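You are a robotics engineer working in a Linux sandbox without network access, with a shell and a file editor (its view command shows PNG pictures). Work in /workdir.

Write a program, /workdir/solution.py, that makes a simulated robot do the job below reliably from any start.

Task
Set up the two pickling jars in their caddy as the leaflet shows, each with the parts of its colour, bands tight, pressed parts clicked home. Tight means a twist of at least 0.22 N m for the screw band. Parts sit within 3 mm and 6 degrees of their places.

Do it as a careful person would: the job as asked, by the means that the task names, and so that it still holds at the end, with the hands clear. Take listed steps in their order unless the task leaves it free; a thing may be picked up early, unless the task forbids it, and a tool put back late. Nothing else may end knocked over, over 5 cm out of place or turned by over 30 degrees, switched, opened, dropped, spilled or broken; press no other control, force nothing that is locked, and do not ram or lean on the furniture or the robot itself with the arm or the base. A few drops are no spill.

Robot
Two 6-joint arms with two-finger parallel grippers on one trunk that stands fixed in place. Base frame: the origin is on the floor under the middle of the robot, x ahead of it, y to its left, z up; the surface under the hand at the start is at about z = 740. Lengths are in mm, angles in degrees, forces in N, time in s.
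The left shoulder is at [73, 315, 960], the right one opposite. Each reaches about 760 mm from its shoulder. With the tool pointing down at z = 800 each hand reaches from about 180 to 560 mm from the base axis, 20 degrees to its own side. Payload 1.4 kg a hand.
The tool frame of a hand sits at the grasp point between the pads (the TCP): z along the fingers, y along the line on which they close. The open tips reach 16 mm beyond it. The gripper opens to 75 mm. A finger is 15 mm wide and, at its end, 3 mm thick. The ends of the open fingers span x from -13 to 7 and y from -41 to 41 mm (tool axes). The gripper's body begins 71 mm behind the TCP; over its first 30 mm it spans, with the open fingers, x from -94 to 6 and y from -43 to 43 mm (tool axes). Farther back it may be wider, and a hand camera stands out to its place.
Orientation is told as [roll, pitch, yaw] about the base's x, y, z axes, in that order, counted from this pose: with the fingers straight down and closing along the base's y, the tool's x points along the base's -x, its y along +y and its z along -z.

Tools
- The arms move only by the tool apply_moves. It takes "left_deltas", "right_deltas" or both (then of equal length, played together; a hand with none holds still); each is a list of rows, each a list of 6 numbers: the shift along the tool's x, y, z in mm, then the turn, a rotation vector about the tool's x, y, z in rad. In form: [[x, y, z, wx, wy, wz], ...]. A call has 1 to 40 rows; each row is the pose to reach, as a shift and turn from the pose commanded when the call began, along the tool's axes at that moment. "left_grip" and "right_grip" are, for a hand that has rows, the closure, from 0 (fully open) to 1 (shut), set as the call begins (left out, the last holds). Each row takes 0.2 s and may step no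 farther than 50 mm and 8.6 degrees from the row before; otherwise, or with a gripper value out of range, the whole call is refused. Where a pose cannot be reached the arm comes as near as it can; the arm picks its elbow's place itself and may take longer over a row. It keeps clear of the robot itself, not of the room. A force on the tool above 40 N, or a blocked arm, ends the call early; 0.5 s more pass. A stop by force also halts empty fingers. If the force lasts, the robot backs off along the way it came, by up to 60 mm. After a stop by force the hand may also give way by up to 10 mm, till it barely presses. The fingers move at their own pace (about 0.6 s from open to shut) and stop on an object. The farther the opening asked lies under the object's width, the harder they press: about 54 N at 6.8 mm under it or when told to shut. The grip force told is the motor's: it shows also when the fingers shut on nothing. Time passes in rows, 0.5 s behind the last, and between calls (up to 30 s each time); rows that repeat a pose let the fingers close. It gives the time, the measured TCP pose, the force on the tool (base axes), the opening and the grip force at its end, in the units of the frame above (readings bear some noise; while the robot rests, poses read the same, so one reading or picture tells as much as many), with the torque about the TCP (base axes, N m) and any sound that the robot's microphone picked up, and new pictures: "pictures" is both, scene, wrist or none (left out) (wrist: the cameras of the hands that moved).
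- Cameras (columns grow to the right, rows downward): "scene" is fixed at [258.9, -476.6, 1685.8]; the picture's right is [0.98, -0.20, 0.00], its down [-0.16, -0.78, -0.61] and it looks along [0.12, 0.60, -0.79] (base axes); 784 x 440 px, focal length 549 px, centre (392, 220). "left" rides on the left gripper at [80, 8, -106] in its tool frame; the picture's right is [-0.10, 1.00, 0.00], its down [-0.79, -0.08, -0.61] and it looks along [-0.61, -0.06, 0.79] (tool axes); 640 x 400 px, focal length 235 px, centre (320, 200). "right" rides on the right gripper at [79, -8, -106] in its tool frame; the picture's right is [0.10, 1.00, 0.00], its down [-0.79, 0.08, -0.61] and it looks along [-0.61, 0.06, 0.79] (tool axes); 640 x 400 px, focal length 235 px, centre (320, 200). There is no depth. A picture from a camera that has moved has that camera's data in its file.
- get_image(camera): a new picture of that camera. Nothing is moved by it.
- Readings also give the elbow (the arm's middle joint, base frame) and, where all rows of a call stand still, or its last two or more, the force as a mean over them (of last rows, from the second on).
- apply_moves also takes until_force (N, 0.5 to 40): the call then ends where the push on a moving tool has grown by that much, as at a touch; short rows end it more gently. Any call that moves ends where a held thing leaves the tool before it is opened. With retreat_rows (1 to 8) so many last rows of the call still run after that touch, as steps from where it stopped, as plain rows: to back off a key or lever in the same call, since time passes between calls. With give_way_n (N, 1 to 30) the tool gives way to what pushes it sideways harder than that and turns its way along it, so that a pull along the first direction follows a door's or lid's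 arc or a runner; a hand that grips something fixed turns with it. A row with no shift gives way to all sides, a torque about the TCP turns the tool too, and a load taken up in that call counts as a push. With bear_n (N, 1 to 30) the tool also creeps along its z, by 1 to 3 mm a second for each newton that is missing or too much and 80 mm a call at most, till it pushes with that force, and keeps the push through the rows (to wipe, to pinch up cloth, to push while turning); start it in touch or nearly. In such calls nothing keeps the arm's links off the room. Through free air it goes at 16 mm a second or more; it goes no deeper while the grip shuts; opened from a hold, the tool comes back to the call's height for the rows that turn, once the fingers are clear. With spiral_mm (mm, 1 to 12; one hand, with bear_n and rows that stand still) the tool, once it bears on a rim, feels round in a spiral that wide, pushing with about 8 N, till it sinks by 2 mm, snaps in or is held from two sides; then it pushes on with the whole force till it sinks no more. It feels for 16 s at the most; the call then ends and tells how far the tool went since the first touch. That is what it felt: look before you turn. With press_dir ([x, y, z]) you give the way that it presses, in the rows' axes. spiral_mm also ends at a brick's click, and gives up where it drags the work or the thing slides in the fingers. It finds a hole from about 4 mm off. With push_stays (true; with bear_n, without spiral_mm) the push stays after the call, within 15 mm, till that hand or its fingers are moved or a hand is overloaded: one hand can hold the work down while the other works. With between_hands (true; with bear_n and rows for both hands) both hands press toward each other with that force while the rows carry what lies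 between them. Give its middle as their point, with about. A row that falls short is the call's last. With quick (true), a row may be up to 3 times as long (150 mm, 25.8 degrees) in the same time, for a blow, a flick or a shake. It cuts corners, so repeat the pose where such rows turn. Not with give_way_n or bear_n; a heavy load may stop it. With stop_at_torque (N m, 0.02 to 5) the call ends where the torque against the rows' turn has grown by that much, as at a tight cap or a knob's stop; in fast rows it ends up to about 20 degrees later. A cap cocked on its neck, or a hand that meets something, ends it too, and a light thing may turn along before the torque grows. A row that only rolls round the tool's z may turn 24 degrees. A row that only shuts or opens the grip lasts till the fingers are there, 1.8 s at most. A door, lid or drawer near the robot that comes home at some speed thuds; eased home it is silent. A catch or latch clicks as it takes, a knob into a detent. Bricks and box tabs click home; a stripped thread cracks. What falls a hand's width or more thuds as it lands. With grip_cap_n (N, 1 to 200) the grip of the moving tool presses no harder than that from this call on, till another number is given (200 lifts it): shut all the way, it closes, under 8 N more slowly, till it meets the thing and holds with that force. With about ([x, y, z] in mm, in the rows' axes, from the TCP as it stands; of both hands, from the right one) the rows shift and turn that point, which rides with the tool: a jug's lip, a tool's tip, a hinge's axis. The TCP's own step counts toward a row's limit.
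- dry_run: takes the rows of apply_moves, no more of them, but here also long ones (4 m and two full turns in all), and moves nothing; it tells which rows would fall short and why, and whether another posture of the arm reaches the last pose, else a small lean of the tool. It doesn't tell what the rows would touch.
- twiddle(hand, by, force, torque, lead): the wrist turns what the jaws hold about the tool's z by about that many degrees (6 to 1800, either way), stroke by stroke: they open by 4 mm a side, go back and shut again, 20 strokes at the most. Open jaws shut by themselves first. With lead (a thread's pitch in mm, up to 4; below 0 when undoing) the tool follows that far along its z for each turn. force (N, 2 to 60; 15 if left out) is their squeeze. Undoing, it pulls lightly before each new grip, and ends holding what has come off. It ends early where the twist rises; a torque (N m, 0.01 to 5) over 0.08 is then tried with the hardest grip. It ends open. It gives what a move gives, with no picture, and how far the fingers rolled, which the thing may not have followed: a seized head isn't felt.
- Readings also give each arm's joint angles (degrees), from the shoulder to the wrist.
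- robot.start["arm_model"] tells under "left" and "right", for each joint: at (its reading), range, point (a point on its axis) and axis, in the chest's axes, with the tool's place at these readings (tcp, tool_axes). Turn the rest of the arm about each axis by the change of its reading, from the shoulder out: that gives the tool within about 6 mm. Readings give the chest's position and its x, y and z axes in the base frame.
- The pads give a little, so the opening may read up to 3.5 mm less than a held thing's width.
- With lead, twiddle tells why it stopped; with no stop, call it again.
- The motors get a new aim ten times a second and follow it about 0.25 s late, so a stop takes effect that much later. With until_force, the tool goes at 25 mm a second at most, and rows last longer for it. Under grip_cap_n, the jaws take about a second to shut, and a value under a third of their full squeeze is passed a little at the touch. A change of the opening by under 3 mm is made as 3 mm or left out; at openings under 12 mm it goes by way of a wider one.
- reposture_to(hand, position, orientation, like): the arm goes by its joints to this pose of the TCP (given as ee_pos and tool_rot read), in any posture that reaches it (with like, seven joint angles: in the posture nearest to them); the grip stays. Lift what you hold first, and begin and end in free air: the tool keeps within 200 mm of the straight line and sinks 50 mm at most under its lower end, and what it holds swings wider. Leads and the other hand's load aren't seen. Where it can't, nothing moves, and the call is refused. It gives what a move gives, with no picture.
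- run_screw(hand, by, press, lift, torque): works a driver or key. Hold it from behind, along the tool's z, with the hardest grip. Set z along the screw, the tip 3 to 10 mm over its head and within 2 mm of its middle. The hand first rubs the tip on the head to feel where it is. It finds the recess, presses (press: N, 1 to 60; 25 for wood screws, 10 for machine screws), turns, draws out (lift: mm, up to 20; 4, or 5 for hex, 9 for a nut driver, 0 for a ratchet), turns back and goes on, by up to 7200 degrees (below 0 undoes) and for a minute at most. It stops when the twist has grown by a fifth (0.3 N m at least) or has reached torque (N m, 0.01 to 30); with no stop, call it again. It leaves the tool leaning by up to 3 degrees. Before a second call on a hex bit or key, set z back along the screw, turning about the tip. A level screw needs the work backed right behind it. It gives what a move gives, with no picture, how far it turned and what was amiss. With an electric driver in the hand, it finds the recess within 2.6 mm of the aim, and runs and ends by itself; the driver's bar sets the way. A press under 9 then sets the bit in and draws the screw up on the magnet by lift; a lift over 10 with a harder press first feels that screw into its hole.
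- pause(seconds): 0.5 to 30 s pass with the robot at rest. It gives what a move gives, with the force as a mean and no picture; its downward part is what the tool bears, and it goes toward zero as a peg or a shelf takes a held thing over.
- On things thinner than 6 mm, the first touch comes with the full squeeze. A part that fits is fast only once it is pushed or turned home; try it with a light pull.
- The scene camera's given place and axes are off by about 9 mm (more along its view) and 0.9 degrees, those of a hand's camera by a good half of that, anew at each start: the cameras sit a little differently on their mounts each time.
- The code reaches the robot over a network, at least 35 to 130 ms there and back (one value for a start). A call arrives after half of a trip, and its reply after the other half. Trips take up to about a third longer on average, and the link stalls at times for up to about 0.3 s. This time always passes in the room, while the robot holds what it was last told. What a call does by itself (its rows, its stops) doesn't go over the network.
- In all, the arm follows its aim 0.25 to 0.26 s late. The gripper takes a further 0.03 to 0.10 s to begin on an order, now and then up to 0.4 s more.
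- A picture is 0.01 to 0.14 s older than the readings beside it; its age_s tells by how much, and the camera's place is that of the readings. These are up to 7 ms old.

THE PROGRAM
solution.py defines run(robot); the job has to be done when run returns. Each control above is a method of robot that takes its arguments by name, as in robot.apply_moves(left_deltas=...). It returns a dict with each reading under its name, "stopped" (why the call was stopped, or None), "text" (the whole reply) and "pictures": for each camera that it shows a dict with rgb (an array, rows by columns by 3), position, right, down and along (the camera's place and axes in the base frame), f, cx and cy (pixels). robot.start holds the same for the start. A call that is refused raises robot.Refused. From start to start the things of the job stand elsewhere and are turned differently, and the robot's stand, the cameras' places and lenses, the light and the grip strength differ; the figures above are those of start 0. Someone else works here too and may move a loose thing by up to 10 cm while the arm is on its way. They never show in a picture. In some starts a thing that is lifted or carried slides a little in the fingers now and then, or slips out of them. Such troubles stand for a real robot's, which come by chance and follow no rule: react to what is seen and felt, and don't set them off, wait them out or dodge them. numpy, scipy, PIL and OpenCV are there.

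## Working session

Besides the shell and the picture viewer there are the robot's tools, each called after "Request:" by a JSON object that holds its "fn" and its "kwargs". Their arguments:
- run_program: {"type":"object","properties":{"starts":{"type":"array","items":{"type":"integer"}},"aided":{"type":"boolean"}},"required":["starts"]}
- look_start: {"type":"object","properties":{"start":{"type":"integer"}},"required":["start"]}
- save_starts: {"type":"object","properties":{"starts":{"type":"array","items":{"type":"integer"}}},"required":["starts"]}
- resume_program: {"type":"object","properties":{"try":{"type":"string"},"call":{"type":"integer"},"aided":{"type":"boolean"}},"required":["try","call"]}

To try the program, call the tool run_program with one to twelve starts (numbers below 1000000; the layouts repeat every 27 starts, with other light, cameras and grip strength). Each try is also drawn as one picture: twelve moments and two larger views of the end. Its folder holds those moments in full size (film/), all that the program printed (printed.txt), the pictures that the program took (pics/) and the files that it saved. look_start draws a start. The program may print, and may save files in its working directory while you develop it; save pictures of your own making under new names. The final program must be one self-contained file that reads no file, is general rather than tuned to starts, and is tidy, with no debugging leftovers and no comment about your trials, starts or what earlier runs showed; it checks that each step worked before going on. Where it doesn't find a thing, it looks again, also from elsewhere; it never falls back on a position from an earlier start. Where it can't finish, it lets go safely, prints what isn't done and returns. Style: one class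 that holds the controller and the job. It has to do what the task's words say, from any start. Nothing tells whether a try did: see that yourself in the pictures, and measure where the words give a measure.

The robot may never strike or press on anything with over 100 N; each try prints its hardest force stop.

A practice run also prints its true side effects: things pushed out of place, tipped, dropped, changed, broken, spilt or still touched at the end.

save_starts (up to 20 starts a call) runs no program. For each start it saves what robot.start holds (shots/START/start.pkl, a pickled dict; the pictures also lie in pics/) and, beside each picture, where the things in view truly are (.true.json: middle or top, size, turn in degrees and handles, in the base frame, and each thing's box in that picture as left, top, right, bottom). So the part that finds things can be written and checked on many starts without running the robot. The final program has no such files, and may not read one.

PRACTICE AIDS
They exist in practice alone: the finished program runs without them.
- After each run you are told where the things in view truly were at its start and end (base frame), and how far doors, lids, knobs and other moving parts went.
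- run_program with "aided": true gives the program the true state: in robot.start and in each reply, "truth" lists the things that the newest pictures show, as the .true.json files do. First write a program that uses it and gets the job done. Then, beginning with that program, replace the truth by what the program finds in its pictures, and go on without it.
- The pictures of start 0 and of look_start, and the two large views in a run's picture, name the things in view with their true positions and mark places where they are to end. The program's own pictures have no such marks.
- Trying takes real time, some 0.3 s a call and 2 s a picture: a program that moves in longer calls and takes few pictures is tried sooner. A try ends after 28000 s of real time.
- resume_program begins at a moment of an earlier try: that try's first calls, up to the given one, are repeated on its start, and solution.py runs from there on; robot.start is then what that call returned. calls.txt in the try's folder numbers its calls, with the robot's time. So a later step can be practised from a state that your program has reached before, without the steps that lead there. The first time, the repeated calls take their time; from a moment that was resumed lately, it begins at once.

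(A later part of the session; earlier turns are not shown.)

View /workdir/v/all0.png

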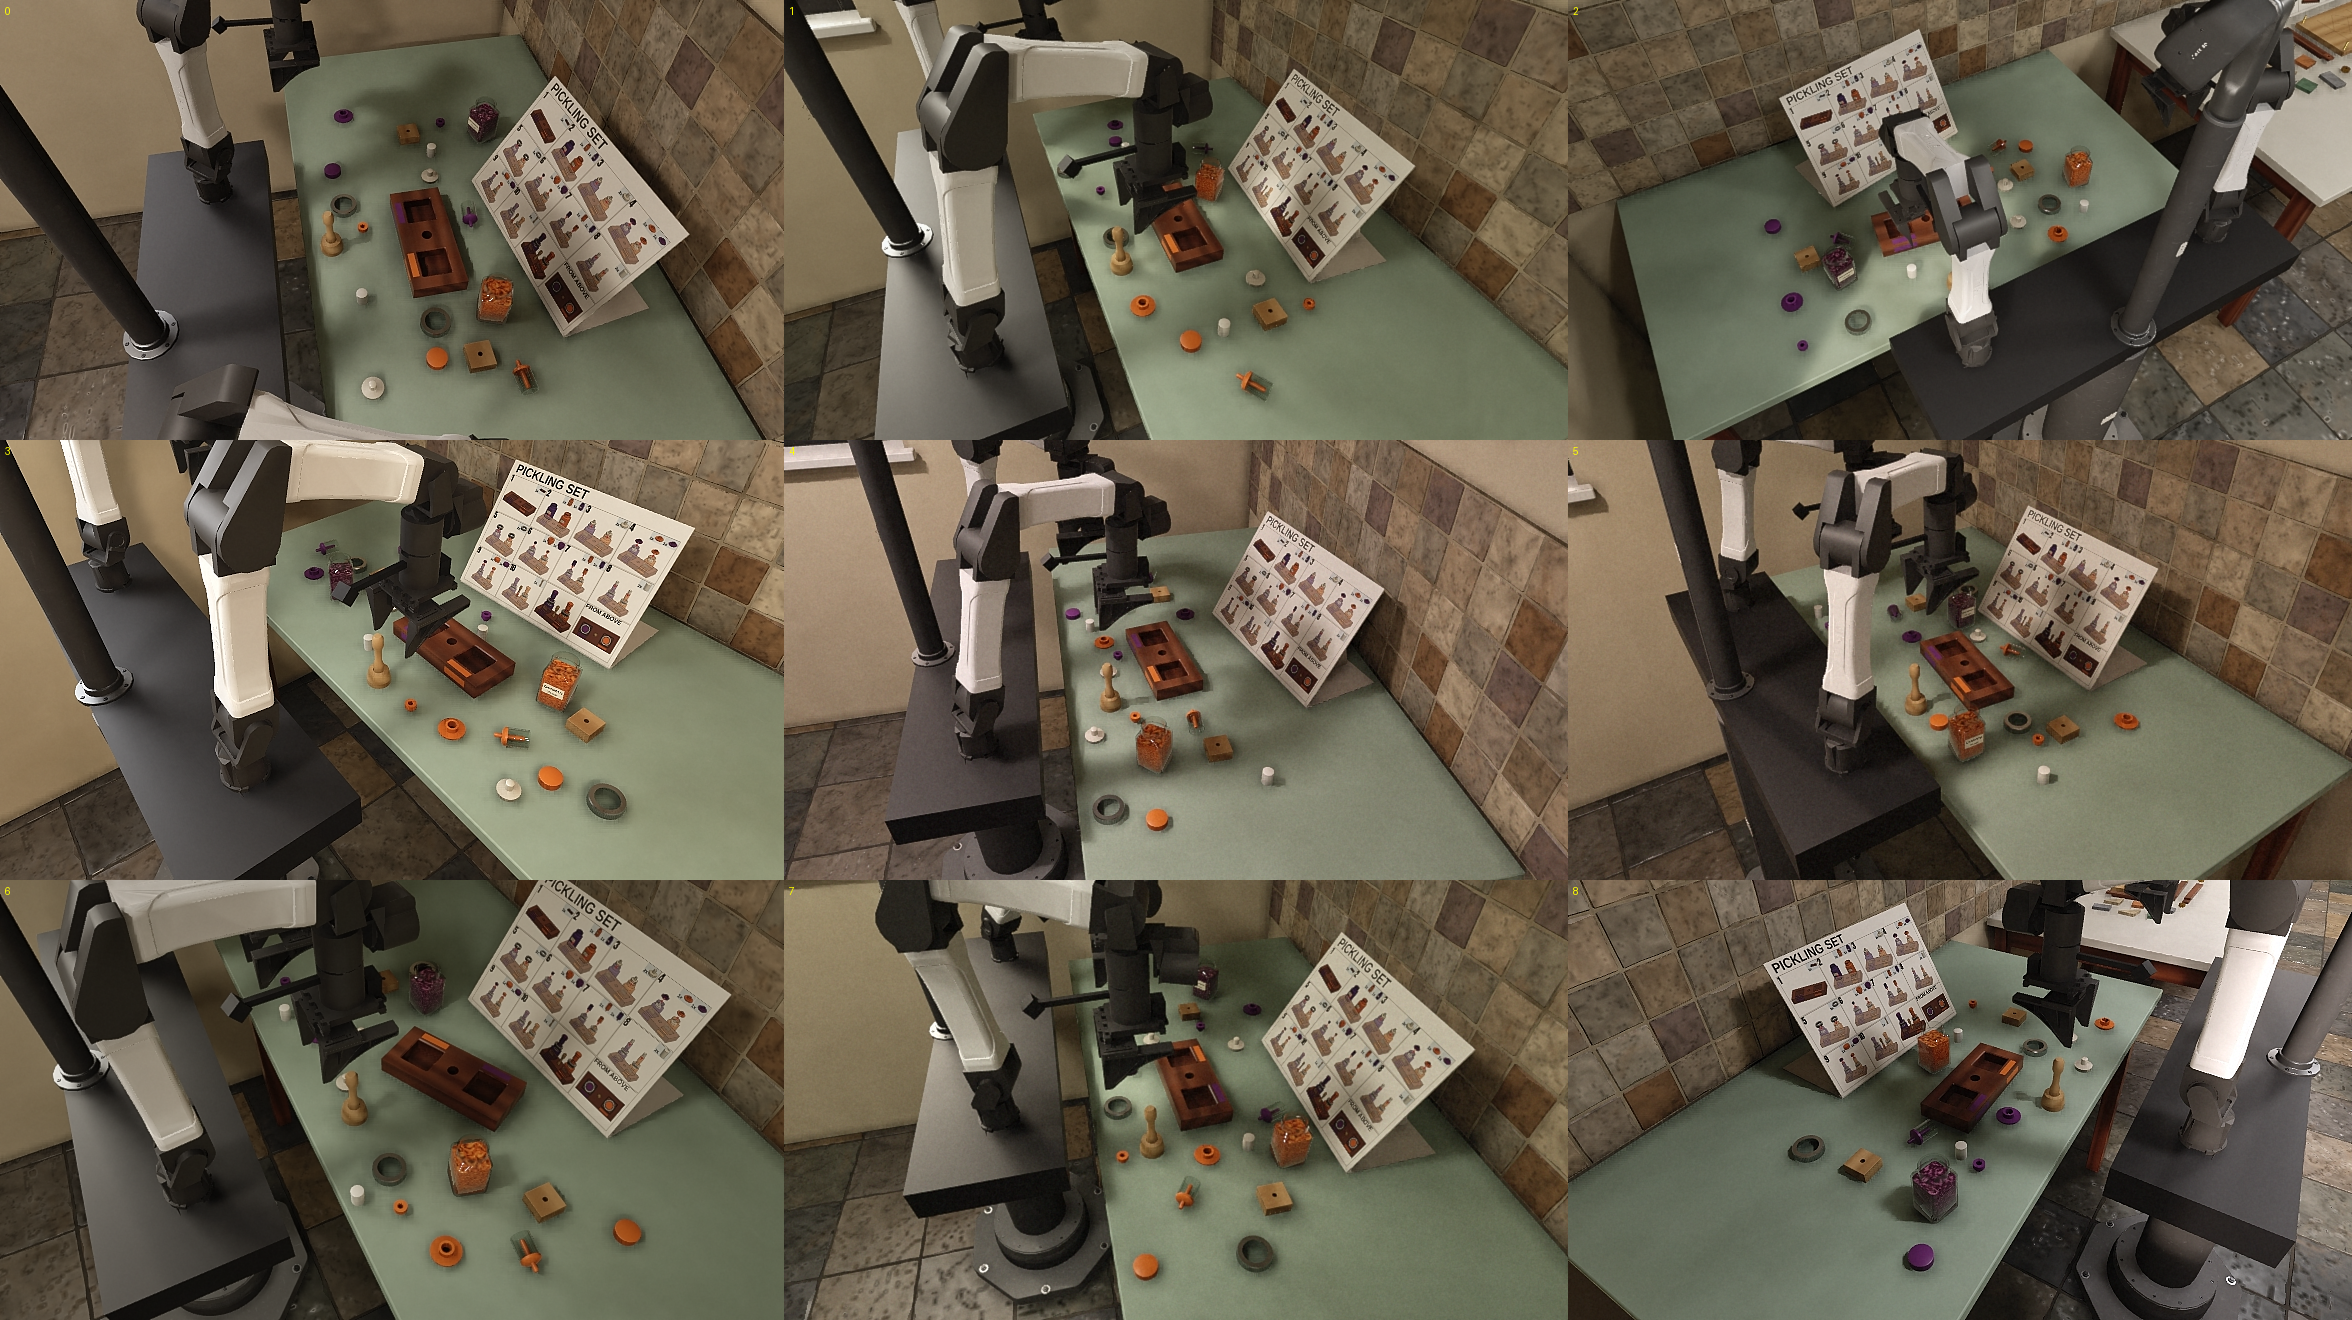

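View /workdir/v/all1.png

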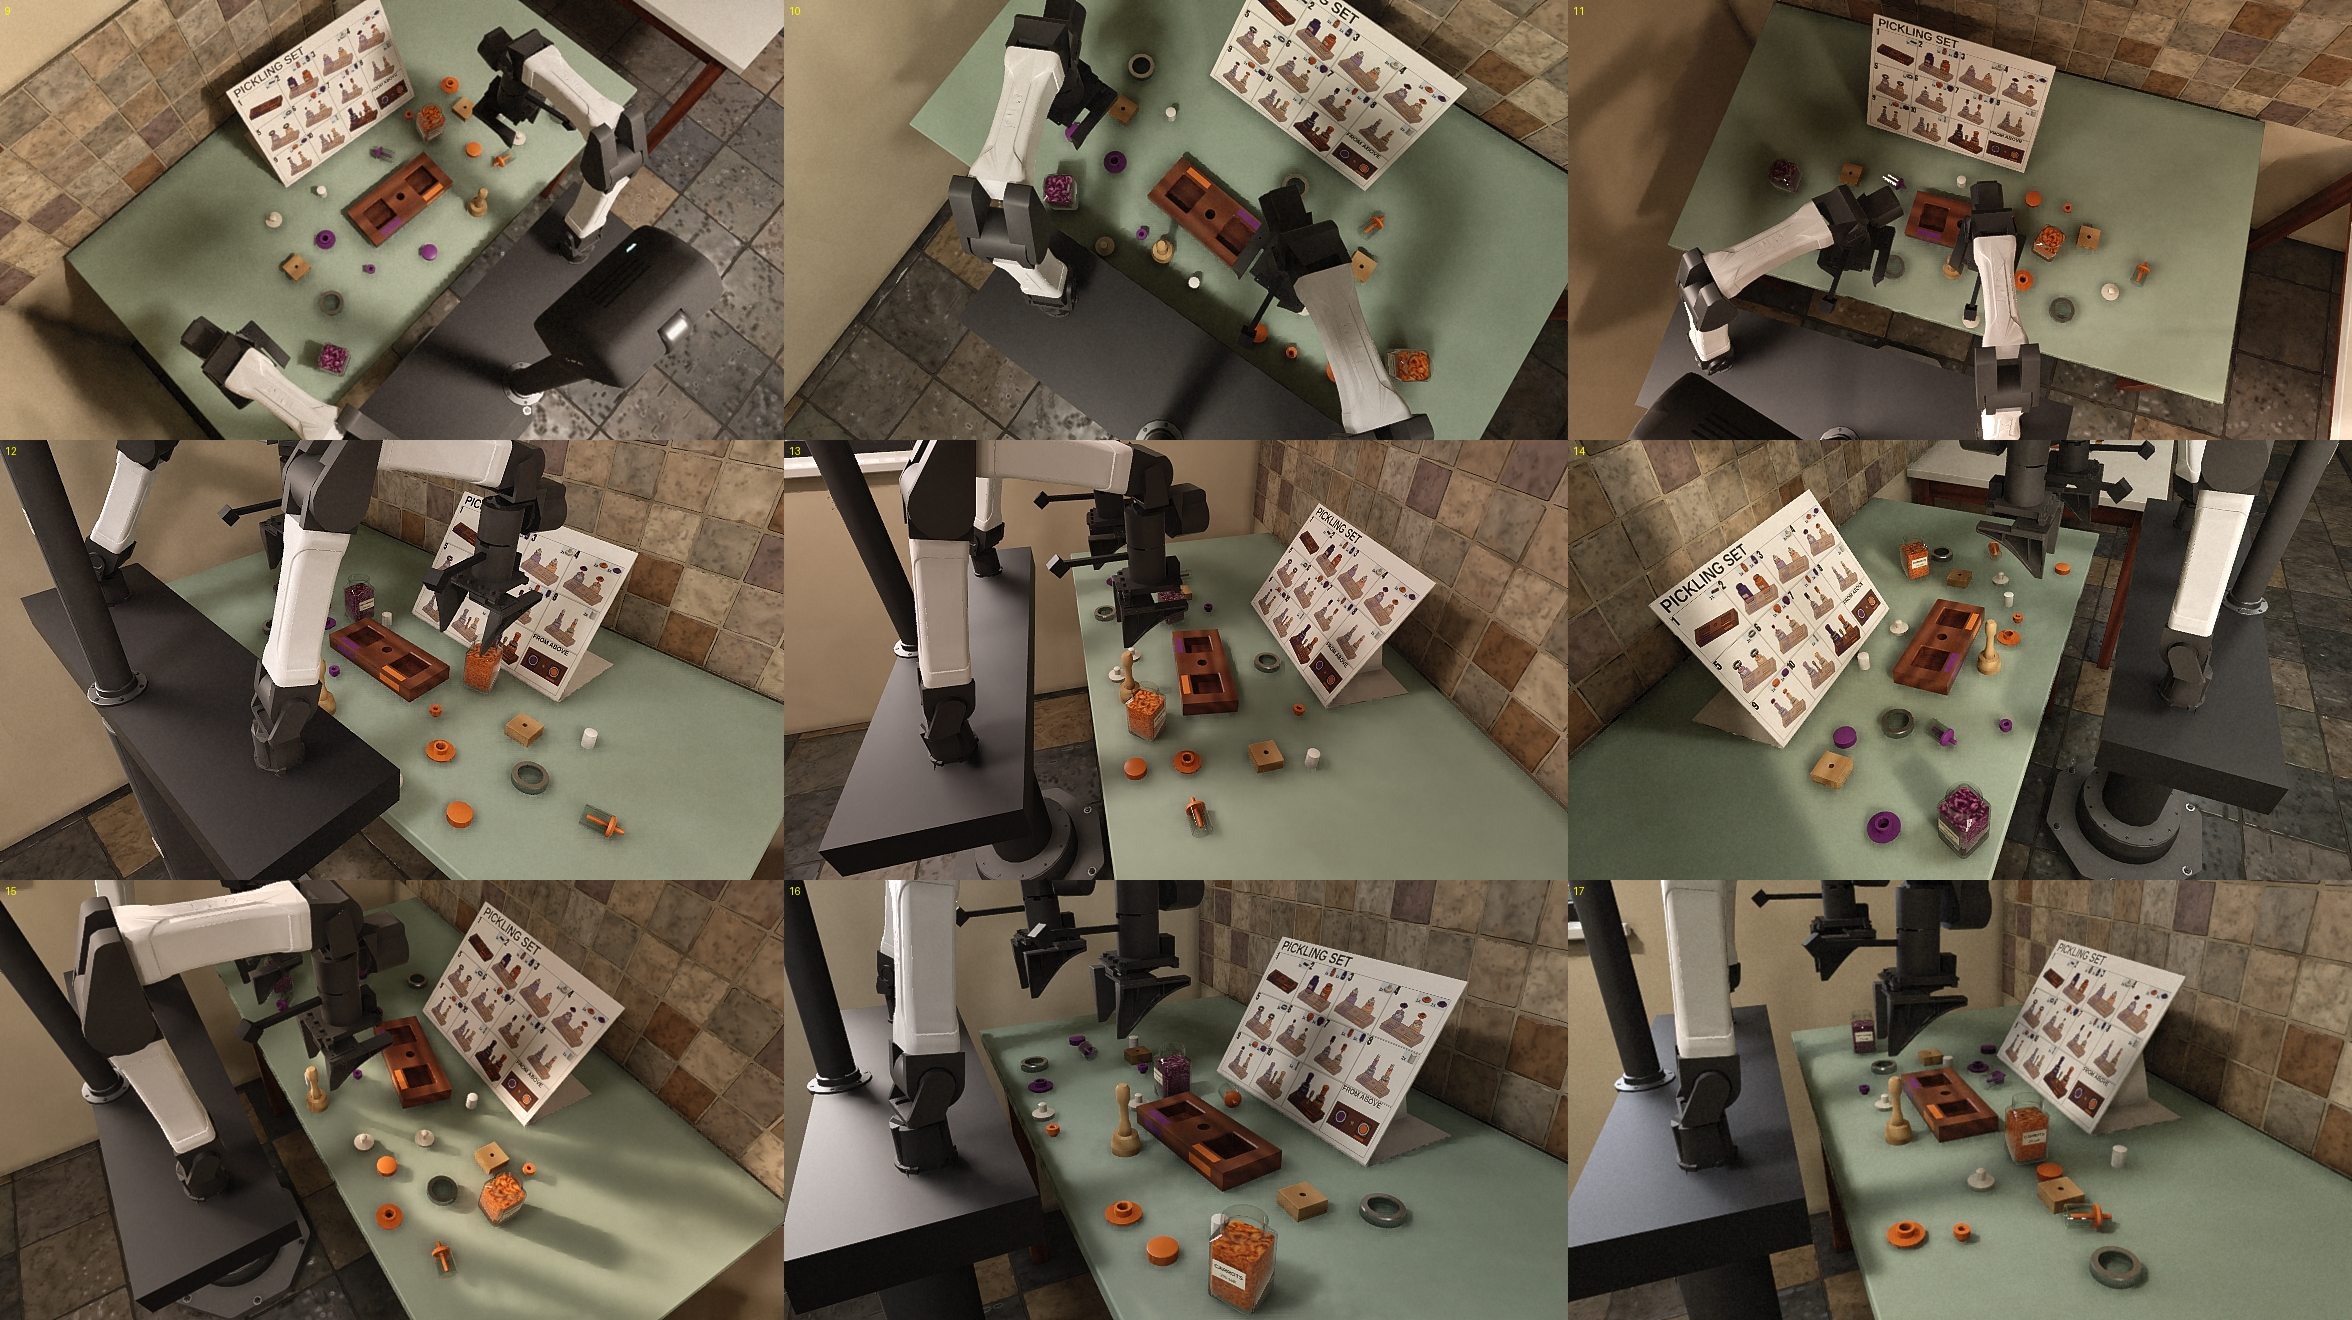

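```bash
cd /workdir; python3 - <<'E'
import json,pickle,numpy as np
names={}
for s in range(0,40):
    seen={}
    for c in ['scene','left','right']:
        for t in json.load(open(f'/workdir/shots/{s}/pics/000_{c}.true.json'))['things']:
            seen[(t['name'],tuple(t['centre']))]=t
    d=pickle.load(open(f'shots/{s}/start.pkl','rb'))
    cad=[t for t in seen.values() if t['name']=='jar caddy'][0]
    tp=[t for t in seen.values() if t['name']=='wooden tamper']
    P=d['pictures']
    print(s,len(seen),cad['centre'],cad['yaw'],'tamp',tp[0]['centre'][:2] if tp else None,'cam',P['scene']['position'],P['scene']['f'],P['left']['f'],P['right']['f'],d['chest position'],d['left_ee_pos'],d['right_ee_pos'])
    for t in seen.values(): names.setdefault(t['name'],[]).append(t['centre']+[t['tilt']]+t['size'])
for n,v in names.items():
    v=np.array(v); print(n,len(v),v.min(0),v.max(0))
E
```

```text
0 16 [471.0, 171.0, 757.0] -91.0 tamp [274.0, 202.0] cam [ 258.9 -476.6 1685.8] 548.6 235.3 235.3 [0.1, 0.0, 960.0] [207.6, 516.0, 965.9] [298.2, -396.2, 964.0]
1 16 [489.0, -55.0, 757.0] -91.0 tamp [332.0, -117.0] cam [ 190.4 -743.2 1479. ] 443.9 235.3 235.3 [0.1, 0.1, 960.2] [282.1, 433.0, 964.5] [337.8, -201.6, 967.2]
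2 16 [463.0, 207.0, 757.0] -99.0 tamp [277.0, 221.0] cam [-409.9  577.5 1913.2] 604.4 235.3 235.3 [0.1, 0.1, 960.0] [278.7, 281.2, 967.8] [303.6, -395.1, 965.9]
3 16 [555.0, -200.0, 757.0] -90.0 tamp [389.0, -171.0] cam [ -53.  -778.7 1477.2] 530.4 235.3 235.3 [0.1, -0.0, 960.0] [295.1, 407.8, 998.5] [328.5, -294.8, 967.1]
4 16 [453.0, 7.0, 757.0] -83.0 tamp [312.0, -113.0] cam [  244.8 -1087.1  1622.1] 592.2 235.3 235.3 [0.2, 0.1, 960.0] [252.7, 100.9, 1023.3] [308.6, -124.4, 996.3]
5 16 [444.0, -77.0, 757.0] -95.0 tamp [290.0, -123.0] cam [ -184.  -1013.5  1607.5] 604.4 235.3 235.3 [0.1, 0.1, 959.9] [258.5, 83.1, 1020.0] [303.5, -135.1, 1014.2]
6 16 [552.0, -206.0, 757.0] 118.0 tamp [355.0, -199.0] cam [ 131.5 -826.9 1600.3] 592.2 235.3 235.3 [-0.0, -0.1, 959.9] [273.1, -4.9, 970.0] [277.0, -280.0, 1016.6]
7 16 [435.0, -173.0, 757.0] 92.0 tamp [320.0, -331.0] cam [ 215.8 -933.9 1474. ] 486.7 235.3 235.3 [0.0, -0.1, 960.0] [271.7, -37.0, 970.2] [249.8, -363.0, 993.2]
8 16 [497.0, 253.0, 757.0] -89.0 tamp [336.0, 209.0] cam [  94.8  951.9 1401.3] 482.8 235.3 235.3 [-0.2, -0.0, 959.9] [295.3, 263.7, 967.0] [309.1, -372.3, 964.5]
9 16 [448.0, -148.0, 757.0] -95.0 tamp [299.0, -268.0] cam [  70.8  258.  2158. ] 604.4 235.3 235.3 [0.0, 0.1, 959.9] [315.7, 355.0, 966.1] [308.0, -374.5, 995.5]
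10 16 [367.0, 165.0, 757.0] 84.0 tamp [250.0, 204.0] cam [ 151.1  101.2 1882.4] 550.6 235.3 235.3 [0.0, 0.0, 960.1] [297.4, 443.0, 994.3] [272.9, 12.9, 968.4]
11 16 [499.0, -99.0, 757.0] -89.0 tamp [394.0, -108.0] cam [ 102.  -208.  2147.6] 604.4 235.3 235.3 [-0.0, -0.2, 960.0] [271.5, 38.9, 996.5] [347.9, -183.3, 967.1]
12 16 [425.0, -129.0, 757.0] -91.0 tamp [238.0, -154.0] cam [-191.7 -785.4 1408.6] 524.8 235.3 235.3 [-0.1, 0.0, 959.9] [270.9, -23.8, 969.5] [344.9, -382.1, 967.5]
13 16 [513.0, -92.0, 757.0] -99.0 tamp [349.0, -126.0] cam [ 283.7 -804.1 1372. ] 441.0 235.3 235.3 [-0.1, 0.0, 960.2] [321.5, 88.8, 968.2] [340.5, -199.5, 967.6]
14 16 [502.0, 201.0, 757.0] -88.0 tamp [395.0, 220.0] cam [ 194.6  923.5 1416.6] 493.8 235.3 235.3 [-0.2, -0.0, 959.8] [305.6, 250.8, 1026.7] [268.9, -43.1, 968.5]
15 16 [552.0, -143.0, 757.0] -104.0 tamp [313.0, -147.0] cam [ 133.1 -776.4 1546.1] 463.9 235.3 235.3 [0.2, 0.1, 959.9] [273.2, 15.8, 968.4] [285.8, -301.8, 1021.7]
16 16 [463.0, -242.0, 757.0] -83.0 tamp [345.0, -200.0] cam [  91.6 -962.4 1218.2] 570.4 235.3 235.3 [-0.0, 0.0, 959.8] [269.9, 38.1, 968.4] [326.3, -222.1, 968.5]
17 16 [453.0, -54.0, 757.0] -90.0 tamp [338.0, -135.0] cam [ 148.1 -964.2 1204.9] 544.7 235.3 235.3 [0.0, -0.1, 960.0] [264.3, 71.0, 1005.2] [303.8, -252.8, 968.3]
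18 16 [472.0, -146.0, 757.0] -94.0 tamp [351.0, -225.0] cam [ 9.0000e-01 -1.1332e+03  1.5865e+03] 604.4 235.3 235.3 [-0.1, -0.1, 960.1] [298.4, 405.7, 991.4] [291.0, -266.3, 1016.0]
19 16 [381.0, -28.0, 757.0] -176.0 tamp [383.0, -156.0] cam [  -35.9 -1127.7  1637. ] 604.4 235.3 235.3 [-0.0, 0.1, 960.1] [266.6, 63.2, 992.3] [311.4, -242.5, 1024.4]
20 16 [463.0, -40.0, 757.0] 89.0 tamp [352.0, -107.0] cam [ 101.3 -822.7 1149. ] 604.4 235.3 235.3 [-0.1, 0.0, 960.1] [336.2, 206.8, 968.7] [315.2, -108.2, 969.1]
21 16 [444.0, -70.0, 757.0] 96.0 tamp [318.0, -116.0] cam [ 180.6 -944.4 1489.9] 486.8 235.3 235.3 [-0.0, -0.0, 960.1] [317.0, 99.2, 969.5] [348.5, -187.4, 968.6]
22 16 [505.0, -100.0, 757.0] -90.0 tamp [373.0, -234.0] cam [ 220.4  -77.3 1865.6] 604.4 235.3 235.3 [0.1, 0.3, 959.9] [283.3, 430.9, 965.2] [297.1, -150.2, 966.8]
23 16 [545.0, -111.0, 757.0] -85.0 tamp [313.0, -182.0] cam [ 177.6   74.8 1823.6] 500.6 235.3 235.3 [-0.0, 0.1, 960.0] [273.4, 18.8, 969.3] [342.9, -346.8, 968.6]
24 16 [519.0, -241.0, 757.0] -98.0 tamp [332.0, -252.0] cam [  98.  -193.6 1852.2] 604.4 235.3 235.3 [-0.1, -0.0, 959.8] [311.1, 377.2, 968.1] [327.5, -325.2, 967.9]
25 16 [588.0, -54.0, 757.0] -95.0 tamp [414.0, -109.0] cam [ -71.9 -988.7 1578.1] 604.4 235.3 235.3 [-0.1, 0.0, 960.1] [279.7, 437.1, 963.8] [341.2, -196.5, 967.1]
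26 16 [556.0, -194.0, 757.0] -91.0 tamp [450.0, -305.0] cam [  53.   350.7 1711.8] 586.9 235.3 235.3 [0.0, 0.0, 960.0] [296.4, 407.7, 966.0] [297.5, -259.1, 1033.3]
27 16 [471.0, 171.0, 757.0] -91.0 tamp [274.0, 202.0] cam [  49.5  891.3 1422.6] 490.8 235.3 235.3 [-0.0, -0.1, 960.1] [301.7, 253.4, 1002.1] [299.2, -396.5, 964.4]
28 16 [489.0, -55.0, 757.0] -91.0 tamp [332.0, -117.0] cam [  -3.9 -637.4 1975. ] 604.4 235.3 235.3 [0.1, 0.1, 959.9] [282.5, 433.4, 967.4] [343.1, -193.3, 967.3]
29 16 [463.0, 207.0, 757.0] -99.0 tamp [277.0, 221.0] cam [ 231.9 -223.6 1864.8] 435.6 235.3 235.3 [-0.0, -0.1, 960.1] [327.8, 276.3, 968.6] [301.2, -393.7, 966.7]
30 16 [555.0, -200.0, 757.0] -90.0 tamp [389.0, -171.0] cam [ 144.2  415.6 1698.2] 527.6 235.3 235.3 [0.1, 0.0, 959.8] [293.8, 406.7, 964.0] [306.2, -248.1, 1000.6]
31 16 [453.0, 7.0, 757.0] -83.0 tamp [312.0, -113.0] cam [  31.8 -990.3 1686.1] 604.4 235.3 235.3 [-0.1, 0.1, 959.9] [299.8, 146.5, 1004.0] [311.4, -118.2, 968.7]
32 16 [444.0, -77.0, 757.0] -95.0 tamp [290.0, -123.0] cam [ 182.5 -841.3 1414.8] 598.7 235.3 235.3 [0.0, -0.0, 960.1] [302.9, 136.6, 967.6] [295.8, -153.4, 967.3]
33 16 [552.0, -206.0, 757.0] 118.0 tamp [355.0, -199.0] cam [ -162.7 -1062.4  1758. ] 604.4 235.3 235.3 [-0.1, 0.0, 960.0] [309.2, 371.0, 967.3] [275.7, -281.5, 988.6]
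34 16 [435.0, -173.0, 757.0] 92.0 tamp [320.0, -331.0] cam [ -81.  -807.9 1429.6] 532.8 235.3 235.3 [-0.1, -0.0, 959.9] [315.1, 351.3, 967.6] [278.5, -278.9, 991.2]
35 16 [497.0, 253.0, 757.0] -89.0 tamp [336.0, 209.0] cam [  51.3 -531.1 2016.8] 587.8 235.3 235.3 [-0.0, 0.0, 959.9] [314.9, 357.3, 1012.5] [310.4, -372.3, 994.8]
36 16 [448.0, -148.0, 757.0] -95.0 tamp [299.0, -268.0] cam [  56.4  549.8 1939.3] 584.7 235.3 235.3 [-0.0, 0.1, 960.1] [271.3, -4.1, 971.0] [292.1, -365.7, 1020.5]
37 16 [367.0, 165.0, 757.0] 84.0 tamp [250.0, 204.0] cam [ -50.6 -411.7 1644.3] 453.0 235.3 235.3 [0.1, -0.0, 960.1] [327.3, 438.0, 967.6] [271.1, 36.2, 968.6]
38 16 [499.0, -99.0, 757.0] -89.0 tamp [394.0, -108.0] cam [ 250.1  -33.6 1828.1] 604.4 235.3 235.3 [0.1, 0.1, 960.0] [263.5, 67.6, 1018.4] [231.8, -498.4, 966.0]
39 16 [425.0, -129.0, 757.0] -91.0 tamp [238.0, -154.0] cam [ -97.9 -965.4 1219.3] 604.4 235.3 235.3 [0.0, -0.0, 960.2] [270.6, -30.2, 970.0] [276.6, -281.5, 966.9]
jar caddy 40 [ 367. -242.  757.    0.  250.  110.   34.] [588. 253. 757.   0. 250. 110.  34.]
cabbage jar 40 [ 229. -151.  791.    0.   58.   58.  102.] [691. 579. 791.   0.  58.  58. 102.]
pickle weight 80 [ 191. -507.  754.    0.   40.   40.   28.] [637. 356. 754.   0.  40.  40.  28.]
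purple jar lid 40 [ 275. -117.  749.    0.   50.   50.   18.] [673. 610. 749.   0.  50.  50.  18.]
float bell 80 [ 233. -542.  755.    0.   22.   22.   30.] [712. 432. 755.   0.  22.  22.  30.]
carrot jar 40 [ 311. -561.  791.    0.   58.   58.  102.] [672. 220. 791.   0.  58.  58. 102.]
orange jar lid 40 [ 254. -674.  749.    0.   50.   50.   18.] [686. 124. 749.   0.  50.  50.  18.]
wooden tamper 40 [ 238. -331.  803.    0.   22.   22.  104.] [450. 221. 803.   0.  22.  22. 104.]
screw band 80 [ 248. -619.  747.    0.   58.   58.   15.] [762. 569. 747.   0.  58.  58.  15.]
purple grommet 40 [ 254. -164.  748.    0.   22.   22.   17.] [696. 587. 748.   0.  22.  22.  17.]
purple airlock 40 [ 372. -306.  756.   90.   33.   33.   60.] [676. 590. 756.  90.  33.  33.  60.]
purple dust cap 39 [ 259. -100.  747.    0.   39.   39.   14.] [738. 646. 747.   0.  39.  39.  14.]
orange grommet 40 [ 229. -510.  748.    0.   22.   22.   17.] [683. 233. 748.   0.  22.  22.  17.]
orange airlock 1 [ 517. -329.  756.   90.   33.   33.   60.] [ 517. -329.  756.   90.   33.   33.   60.]
```

```bash
cd /workdir; python3 - <<'E'
import pickle,numpy as np
d=pickle.load(open('shots/0/start.pkl','rb'))
P=d['pictures']['scene']
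def bp(u,v,z):
    r=P['along']+P['right']*(u-P['cx'])/P['f']+P['down']*(v-P['cy'])/P['f']
    return P['position']+r*(z-P['position'][2])/r[2]
print(bp(472,180,740),bp(564,336,740))
for z in (950,1000,1050): print(bp(555,76,z),bp(689,234,z))
print(bp(480,355,760),bp(408,132,760), bp(525,377,756), bp(437,357,754))
E
cat > solution.py <<'E'
import numpy as np, os, sys, time
from scipy.spatial.transform import Rotation as Rot
R0=np.diag([-1.,1,-1])
def rpy(r): return Rot.from_euler('xyz',r,degrees=True).as_matrix()@R0
class C:
    def __init__(s,robot):
        s.r=robot; s.last=robot.start
        s.cmd={h:(np.array(s.last[h+'_ee_pos']),rpy(s.last[h+'_tool_rot'])) for h in ('left','right')}
    def move(s,h,p,R,step=30,**kw):
        p0,Ra=s.cmd[h]; p=np.array(p,float)
        d=Ra.T@(p-p0); w=Rot.from_matrix(Ra.T@R).as_rotvec()
        n=int(max(1,np.ceil(np.linalg.norm(d)/step),np.ceil(np.degrees(np.linalg.norm(w))/6)))
        rows=[list(map(float,np.r_[d,w]*(i+1)/n)) for i in range(n)]
        rows+= [rows[-1]]*2
        s.last=s.r.apply_moves(**{h+'_deltas':rows},**kw)
        s.cmd[h]=(p,R)
        print('cmd',p,'->',s.last['text'])
        return s.last
def run(robot):
    print(os.getcwd(), os.listdir('.'), sys.path, os.cpu_count(), os.path.exists('/workdir/shots'))
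    print([a for a in dir(robot) if not a.startswith('__')])
    c=C(robot)
    c.move('left',[300,400,1050],rpy([0,-20,0]))
    c.move('left',[500,220,1000],rpy([0,-20,0]),pictures='both')
    c.move('left',[600,250,1000],rpy([0,-10,0]),pictures='wrist')
    c.move('left',[600,100,1000],rpy([0,-10,0]),pictures='wrist')
    c.move('left',[590,100,920],rpy([0,-10,0]),pictures='wrist')
    c.move('left',[590,250,920],rpy([0,-10,0]),pictures='both')
    print(robot.dry_run(left_deltas=[[-300,0,0,0,0,0]]))
E
```

```text
[606.12851591 317.68297336 740.        ] [664.14401367 -92.74592629 740.        ]
[785.9368416  391.71401281 950.        ] [848.57393685 -45.13239331 950.        ]
[ 750.12297631  332.70925522 1000.        ] [ 808.50367748  -74.45201866 1000.        ]
[ 714.30911102  273.70449762 1050.        ] [ 768.43341811 -103.77164402 1050.        ]
[ 493.79394642 -106.19880219  760.        ] [490.41160541 482.05852353 760.        ] [ 560.22191792 -159.46120522  756.        ] [418.34280412 -92.29300298 754.        ]
```

Request:
{"fn": "run_program", "kwargs": {"starts": [0], "aided": true}}

```text
start 0: the program ran to its end; ended at 11 s after 7 calls; force stops 0; side effects: none; picture: runs/003_start0/film.png
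truly, at the start (base frame, mm): jar caddy middle [471.0, 171.0, 757.0], turned -91.0 degrees; cabbage jar middle [686.0, 474.0, 791.0], turned -69.0 degrees; pickle weight middle [525.0, 356.0, 754.0], turned -32.0 degrees; purple jar lid middle [357.0, 602.0, 749.0], turned 151.0 degrees; float bell middle [546.0, 430.0, 755.0], turned -39.0 degrees; carrot jar middle [558.0, -9.0, 791.0], turned 159.0 degrees; pickle weight middle [303.0, -118.0, 754.0], turned 119.0 degrees; orange jar lid middle [443.0, -283.0, 749.0], turned -164.0 degrees; float bell middle [315.0, 64.0, 755.0], turned -138.0 degrees; wooden tamper middle [274.0, 202.0, 803.0], turned -104.0 degrees; screw band middle [314.0, 306.0, 747.0], turned -11.0 degrees; purple grommet middle [594.0, 525.0, 748.0], turned 140.0 degrees; purple airlock middle [579.0, 216.0, 756.0], turned -100.0 degrees; purple dust cap middle [304.0, 416.0, 747.0], turned -21.0 degrees; screw band middle [443.0, -15.0, 747.0], turned 176.0 degrees; orange grommet middle [345.0, 233.0, 748.0], turned 28.0 degrees
truly, at the end (base frame, mm): jar caddy middle [471.0, 171.0, 757.0], turned -91.0 degrees; cabbage jar middle [686.0, 474.0, 791.0], turned -69.0 degrees; pickle weight middle [525.0, 356.0, 754.0], turned -32.0 degrees; purple jar lid middle [357.0, 602.0, 749.0], turned 151.0 degrees; float bell middle [546.0, 430.0, 755.0], turned -39.0 degrees; carrot jar middle [558.0, -9.0, 791.0], turned 159.0 degrees; pickle weight middle [303.0, -118.0, 754.0], turned 119.0 degrees; orange jar lid middle [443.0, -283.0, 749.0], turned -164.0 degrees; float bell middle [315.0, 64.0, 755.0], turned -138.0 degrees; wooden tamper middle [274.0, 202.0, 803.0], turned -104.0 degrees; screw band middle [314.0, 306.0,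 747.0], turned -11.0 degrees; purple grommet middle [594.0, 525.0, 748.0], turned 140.0 degrees; purple airlock middle [579.0, 216.0, 756.0], turned -100.0 degrees; purple dust cap middle [304.0, 416.0, 747.0], turned -21.0 degrees; screw band middle [443.0, -15.0, 747.0], turned 176.0 degrees; orange grommet middle [345.0, 233.0, 748.0], turned 28.0 degrees
m here)", 'left hand would fall short': "row 1 (row 1: the arm can't take that pose from this posture; short by 251.0 mm and 0.0 degrees; no clear posture reaches the last pose from here)", 'truth': [{'name': 'jar caddy', 'centre': [471.0, 171.0, 757.0], 'size': [250.0, 110.0, 34.0], 'yaw': -91.0, 'tilt': 0, 'foot_top_z': [740.0, 774.0]}, {'name': 'cabbage jar', 'centre': [686.0, 474.0, 791.0], 'size': [58.0, 58.0, 102.0], 'yaw': -69.0, 'tilt': 0, 'foot_top_z': [740.0, 842.0]}, {'name': 'pickle weight', 'centre': [525.0, 356.0, 754.0], 'size': [40.0, 40.0, 28.0], 'yaw': -32.0, 'tilt': 0, 'foot_top_z': [740.0, 767.0]}, {'name': 'purple jar lid', 'centre': [357.0, 602.0, 749.0], 'size': [50.0, 50.0, 18.0], 'yaw': 151.0, 'tilt': 0, 'foot_top_z': [740.0, 758.0]}, {'name': 'float bell', 'centre': [546.0, 430.0, 755.0], 'size': [22.0, 22.0, 30.0], 'yaw': -39.0, 'tilt': 0, 'foot_top_z': [740.0, 770.0]}, {'name': 'carrot jar', 'centre': [558.0, -9.0, 791.0], 'size': [58.0, 58.0, 102.0], 'yaw': 159.0, 'tilt': 0, 'foot_top_z': [740.0, 842.0]}, {'name': 'pickle weight', 'centre': [303.0, -118.0, 754.0], 'size': [40.0, 40.0, 28.0], 'yaw': 119.0, 'tilt': 0, 'foot_top_z': [740.0, 767.0]}, {'name': 'orange jar lid', 'centre': [443.0, -283.0, 749.0], 'size': [50.0, 50.0, 18.0], 'yaw': -164.0, 'tilt': 0, 'foot_top_z': [740.0, 758.0]}, {'name': 'float bell', 'centre': [315.0, 64.0, 755.0], 'size': [22.0, 22.0, 30.0], 'yaw': -138.0, 'tilt':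 0, 'foot_top_z': [740.0, 770.0]}, {'name': 'wooden tamper', 'centre': [274.0, 202.0, 803.0], 'size': [22.0, 22.0, 104.0], 'yaw': -104.0, 'tilt': 0, 'foot_top_z': [751.0, 855.0]}, {'name': 'screw band', 'centre': [314.0, 306.0, 747.0], 'size': [58.0, 58.0, 15.0], 'yaw': -11.0, 'tilt': 0, 'foot_top_z': [740.0, 755.0]}, {'name': 'purple grommet', 'centre': [594.0, 525.0, 748.0], 'size': [22.0, 22.0, 17.0], 'yaw': 140.0, 'tilt': 0, 'foot_top_z': [740.0, 757.0]}, {'name': 'purple airlock', 'centre': [579.0, 216.0, 756.0], 'size': [33.0, 33.0, 60.0], 'yaw': -100.0, 'tilt': 90, 'foot_top_z': [740.0, 773.0]}, {'name': 'purple dust cap', 'centre': [304.0, 416.0, 747.0], 'size': [39.0, 39.0, 14.0], 'yaw': -21.0, 'tilt': 0, 'foot_top_z': [740.0, 754.0]}, {'name': 'screw band', 'centre': [443.0, -15.0, 747.0], 'size': [58.0, 58.0, 15.0], 'yaw': 176.0, 'tilt': 0, 'foot_top_z': [740.0, 755.0]}, {'name': 'orange grommet', 'centre': [345.0, 233.0, 748.0], 'size': [22.0, 22.0, 17.0], 'yaw': 28.0, 'tilt': 0, 'foot_top_z': [740.0, 757.0]}], 'pictures': {}}
```

```bash
cd /workdir; ls -R runs/003_start0; cat runs/003_start0/calls.txt; cut -c1-600 runs/003_start0/printed.txt | head -120
```

```text
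runs/003_start0:
calls.txt
film
film.png
pics
printed.txt
solution.py

runs/003_start0/film:
00_0s.png
01_0s.png
02_5s.png
03_5s.png
04_5s.png
05_5s.png
06_11s.png
07_11s.png
08_11s.png
09_11s.png
10_11s.png
11_11s.png

runs/003_start0/pics:
000_left.json
000_left.png
000_right.json
000_right.png
000_scene.json
000_scene.png
002_left.json
002_left.png
002_scene.json
002_scene.png
003_left.json
003_left.png
004_left.json
004_left.png
005_left.json
005_left.png
006_left.json
006_left.png
006_scene.json
006_scene.png
1 2.2 s apply_moves
2 5.2 s apply_moves
3 6.5 s apply_moves
4 7.5 s apply_moves
5 9.1 s apply_moves
6 11.1 s apply_moves
7 11.2 s dry_run
['Refused', '_answer', '_n', 'start']
cmd [ 300.  400. 1050.] -> t: 2.2
left_ee_pos: [300.0, 400.8, 1048.1]
left_tool_rot: [-0.1, -19.4, -0.1]
left_ft_force: [0.2, 0.3, 0.3]
left_mean force: [0.14, 0.19, -0.26]
left_moment: [-0.04, -0.01, -0.02]
left_gripper_width: 75.0
left_grasp_force: 0.1
left_joint angles: [-24.1, -8.1, 0.0, 96.1, 74.3, 82.1, -22.9]
left_elbow: [43.9, 292.9, 1221.1]
right_ee_pos: [298.2, -396.1, 964.0]
right_tool_rot: [-0.4, 0.8, 0.1]
right_ft_force: [0.2, -0.7, -0.2]
right_mean force: [-0.06, 0.17, 0.14]
right_moment: [0.0, 0.01, 0.0]
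right_gripper_width: 75.0
right_grasp_force: 0.0
right_joint angles: [-18.4, 6.4, 0.0, 101.6, 72.6, 90.6, -18.5]
right_elbow: [107.1, -315.9, 1222.0]
left joints allow a turn about the tool's z of: [100.0, -150.0]
chest position: [0.1, 0.0, 960.0]
chest axes: [[1.0, 0.0, 0.0], [0.0, 1.0, 0.0], [0.0, 0.0, 1.0]]
cmd [ 500.  220. 1000.] -> t: 5.2
left_ee_pos: [500.7, 221.2, 1004.0]
left_tool_rot: [-0.5, -20.6, -0.1]
left_ft_force: [-1.8, 1.1, -0.9]
left_mean force: [-2.47, 0.67, -1.23]
left_moment: [0.0, 0.0, 0.0]
left_gripper_width: 75.0
left_grasp_force: 0.1
left_joint angles: [10.4, 32.0, 0.0, 57.9, 69.7, 93.1, 9.6]
left_elbow: [217.1, 271.0, 1183.9]
right_ee_pos: [298.2, -396.2, 964.0]
right_tool_rot: [-0.4, 0.8, 0.0]
right_ft_force: [-0.1, 1.0, -0.2]
right_mean force: [0.15, 0.1, 0.26]
right_moment: [-0.01, 0.01, 0.02]
right_gripper_width: 75.0
right_grasp_force: 0.0
right_joint angles: [-18.4, 6.4, 0.0, 101.6, 72.6, 90.6, -18.5]
right_elbow: [107.1, -315.9, 1222.0]
left joints allow a turn about the tool's z of: [130.0, -110.0]
chest position: [0.1, 0.0, 960.0]
chest axes: [[1.0, 0.0, 0.0], [0.0, 1.0, 0.0], [0.0, 0.0, 1.0]]
cmd [ 600.  250. 1000.] -> t: 6.5
left_ee_pos: [536.5, 229.6, 1001.1]
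left_tool_rot: [0.0, -18.2, 0.2]
left_ft_force: [-2.3, 0.3, -1.1]
left_moment: [-0.01, -0.06, 0.01]
left_gripper_width: 75.0
left_grasp_force: 0.2
left_joint angles: [8.6, 51.2, 0.0, 24.8, 86.0, 92.7, 8.3]
left_elbow: [282.9, 265.9, 1125.9]
left hand out of reach, approached as far as the arm can: row 2 (row 2: joint 4 at its end (1 is at the shoulder); short by 19.0 mm and 2.0 degrees)
right_ee_pos: [298.2, -396.1, 964.0]
right_tool_rot: [-0.4, 0.8, 0.0]
right_ft_force: [-0.1, 0.4, -0.1]
right_moment: [-0.01, 0.03, 0.01]
right_gripper_width: 75.0
right_grasp_force: 0.1
right_joint angles: [-18.4, 6.4, 0.0, 101.6, 72.6, 90.6, -18.5]
right_elbow: [107.1, -315.9, 1222.0]
left joints allow a turn about the tool's z of: [130.0, -110.0]
chest position: [0.1, 0.0, 960.0]
chest axes: [[1.0, 0.0, 0.0], [0.0, 1.0, 0.0], [0.0, 0.0, 1.0]]
cmd [ 600.  100. 1000.] -> t: 7.5
left_ee_pos: [542.2, 199.7, 1003.8]
left_tool_rot: [-1.0, -20.5, 0.2]
left_ft_force: [-1.8, -0.2, -0.5]
left_moment: [-0.05, -0.13, -0.01]
left_gripper_width: 75.0
left_grasp_force: 0.1
left_joint angles: [11.8, 52.8, 0.0, 21.3, 85.6, 93.2, 11.2]
left_elbow: [284.9, 253.2, 1119.9]
left hand out of reach, approached as far as the arm can: row 2 (row 2: joint 4 at its end (1 is at the shoulder); short by 30.0 mm and 0.0 degrees)
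right_ee_pos: [298.2, -396.1, 964.0]
right_tool_rot: [-0.4, 0.8, 0.1]
right_ft_force: [-0.4, 0.1, 0.0]
right_moment: [0.0, 0.01, -0.02]
right_gripper_width: 75.0
right_grasp_force: 0.0
right_joint angles: [-18.4, 6.4, 0.0, 101.6, 72.6, 90.6, -18.5]
right_elbow: [107.1, -315.9, 1222.0]
left joints allow a turn about the tool's z of: [130.0, -110.0]
chest position: [0.1, 0.0, 960.0]
chest axes: [[1.0, 0.0, 0.0], [0.0, 1.0, 0.0], [0.0, 0.0, 1.0]]
cmd [590. 100. 920.] -> t: 9.1
left_ee_pos: [530.7, 202.0, 913.9]
left_tool_rot: [-0.2, -16.7, 0.0]
left_ft_force: [2.8, 0.0, 0.7]
left_mean force: [2.53, -0.89, 0.55]
left_moment: [-0.01, 0.02, -0.02]
left_gripper_width: 75.0
left_grasp_force: 0.1
left_joint angles: [11.8, 43.6, 0.0, 58.9, 61.1, 93.2, 11.3]
left_elbow: [257.9, 259.1, 1151.1]
right_ee_pos: [298.2, -396.1, 964.0]
right_tool_rot: [-0.4, 0.8, 0.1]
right_ft_force: [-0.2, -0.5, 0.1]
right_mean force: [0.0, 0.05, 0.01]
right_moment: [-0.03, -0.02, -0.01]
right_gripper_width: 75.0
right_grasp_force: 0.1
right_joint angles: [-18.4, 6.4, 0.0, 101.6, 72.6, 90.6, -18.5]
right_elbow: [107.1, -315.9, 1222.0]
left joints allow a turn about the tool's z of: [130.0, -110.0]
chest position: [0.1, 0.0, 960.0]
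chest axes: [[1.0, 0.0, 0.0], [0.0, 1.0, 0.0], [0.0, 0.0, 1.0]]
cmd [590. 250. 920.] -> t: 11.1
left_ee_pos: [527.7, 351.0, 914.9]
left_tool_rot: [0.0, -16.9, 0.3]
left_ft_force: [-1.5, -0.9, -0.7]
left_mean force: [-1.76, 0.31, -0.77]
left_moment: [0.04, -0.01, 0.02]
left_gripper_width: 75.0
left_grasp_force: 0.1
left_joint angles: [-6.3, 40.3, 0.0, 64.3, 58.6, 88.2, -5.7]
left_elbow: [248.9, 320.8, 1161.0]
```

```bash
cd /workdir; python3 - <<'E'
from PIL import Image
W=Image.new('RGB',(1920,1200))
for i,n in enumerate([2,4,5,6]):
    im=Image.open(f'runs/003_start0/pics/00{n}_left.png').convert('RGB').rotate(180).resize((960,600),Image.LANCZOS)
    W.paste(im,(960*(i%2),600*(i//2)))
W.save('v/a.png')
E
```

```text
(no output)
```

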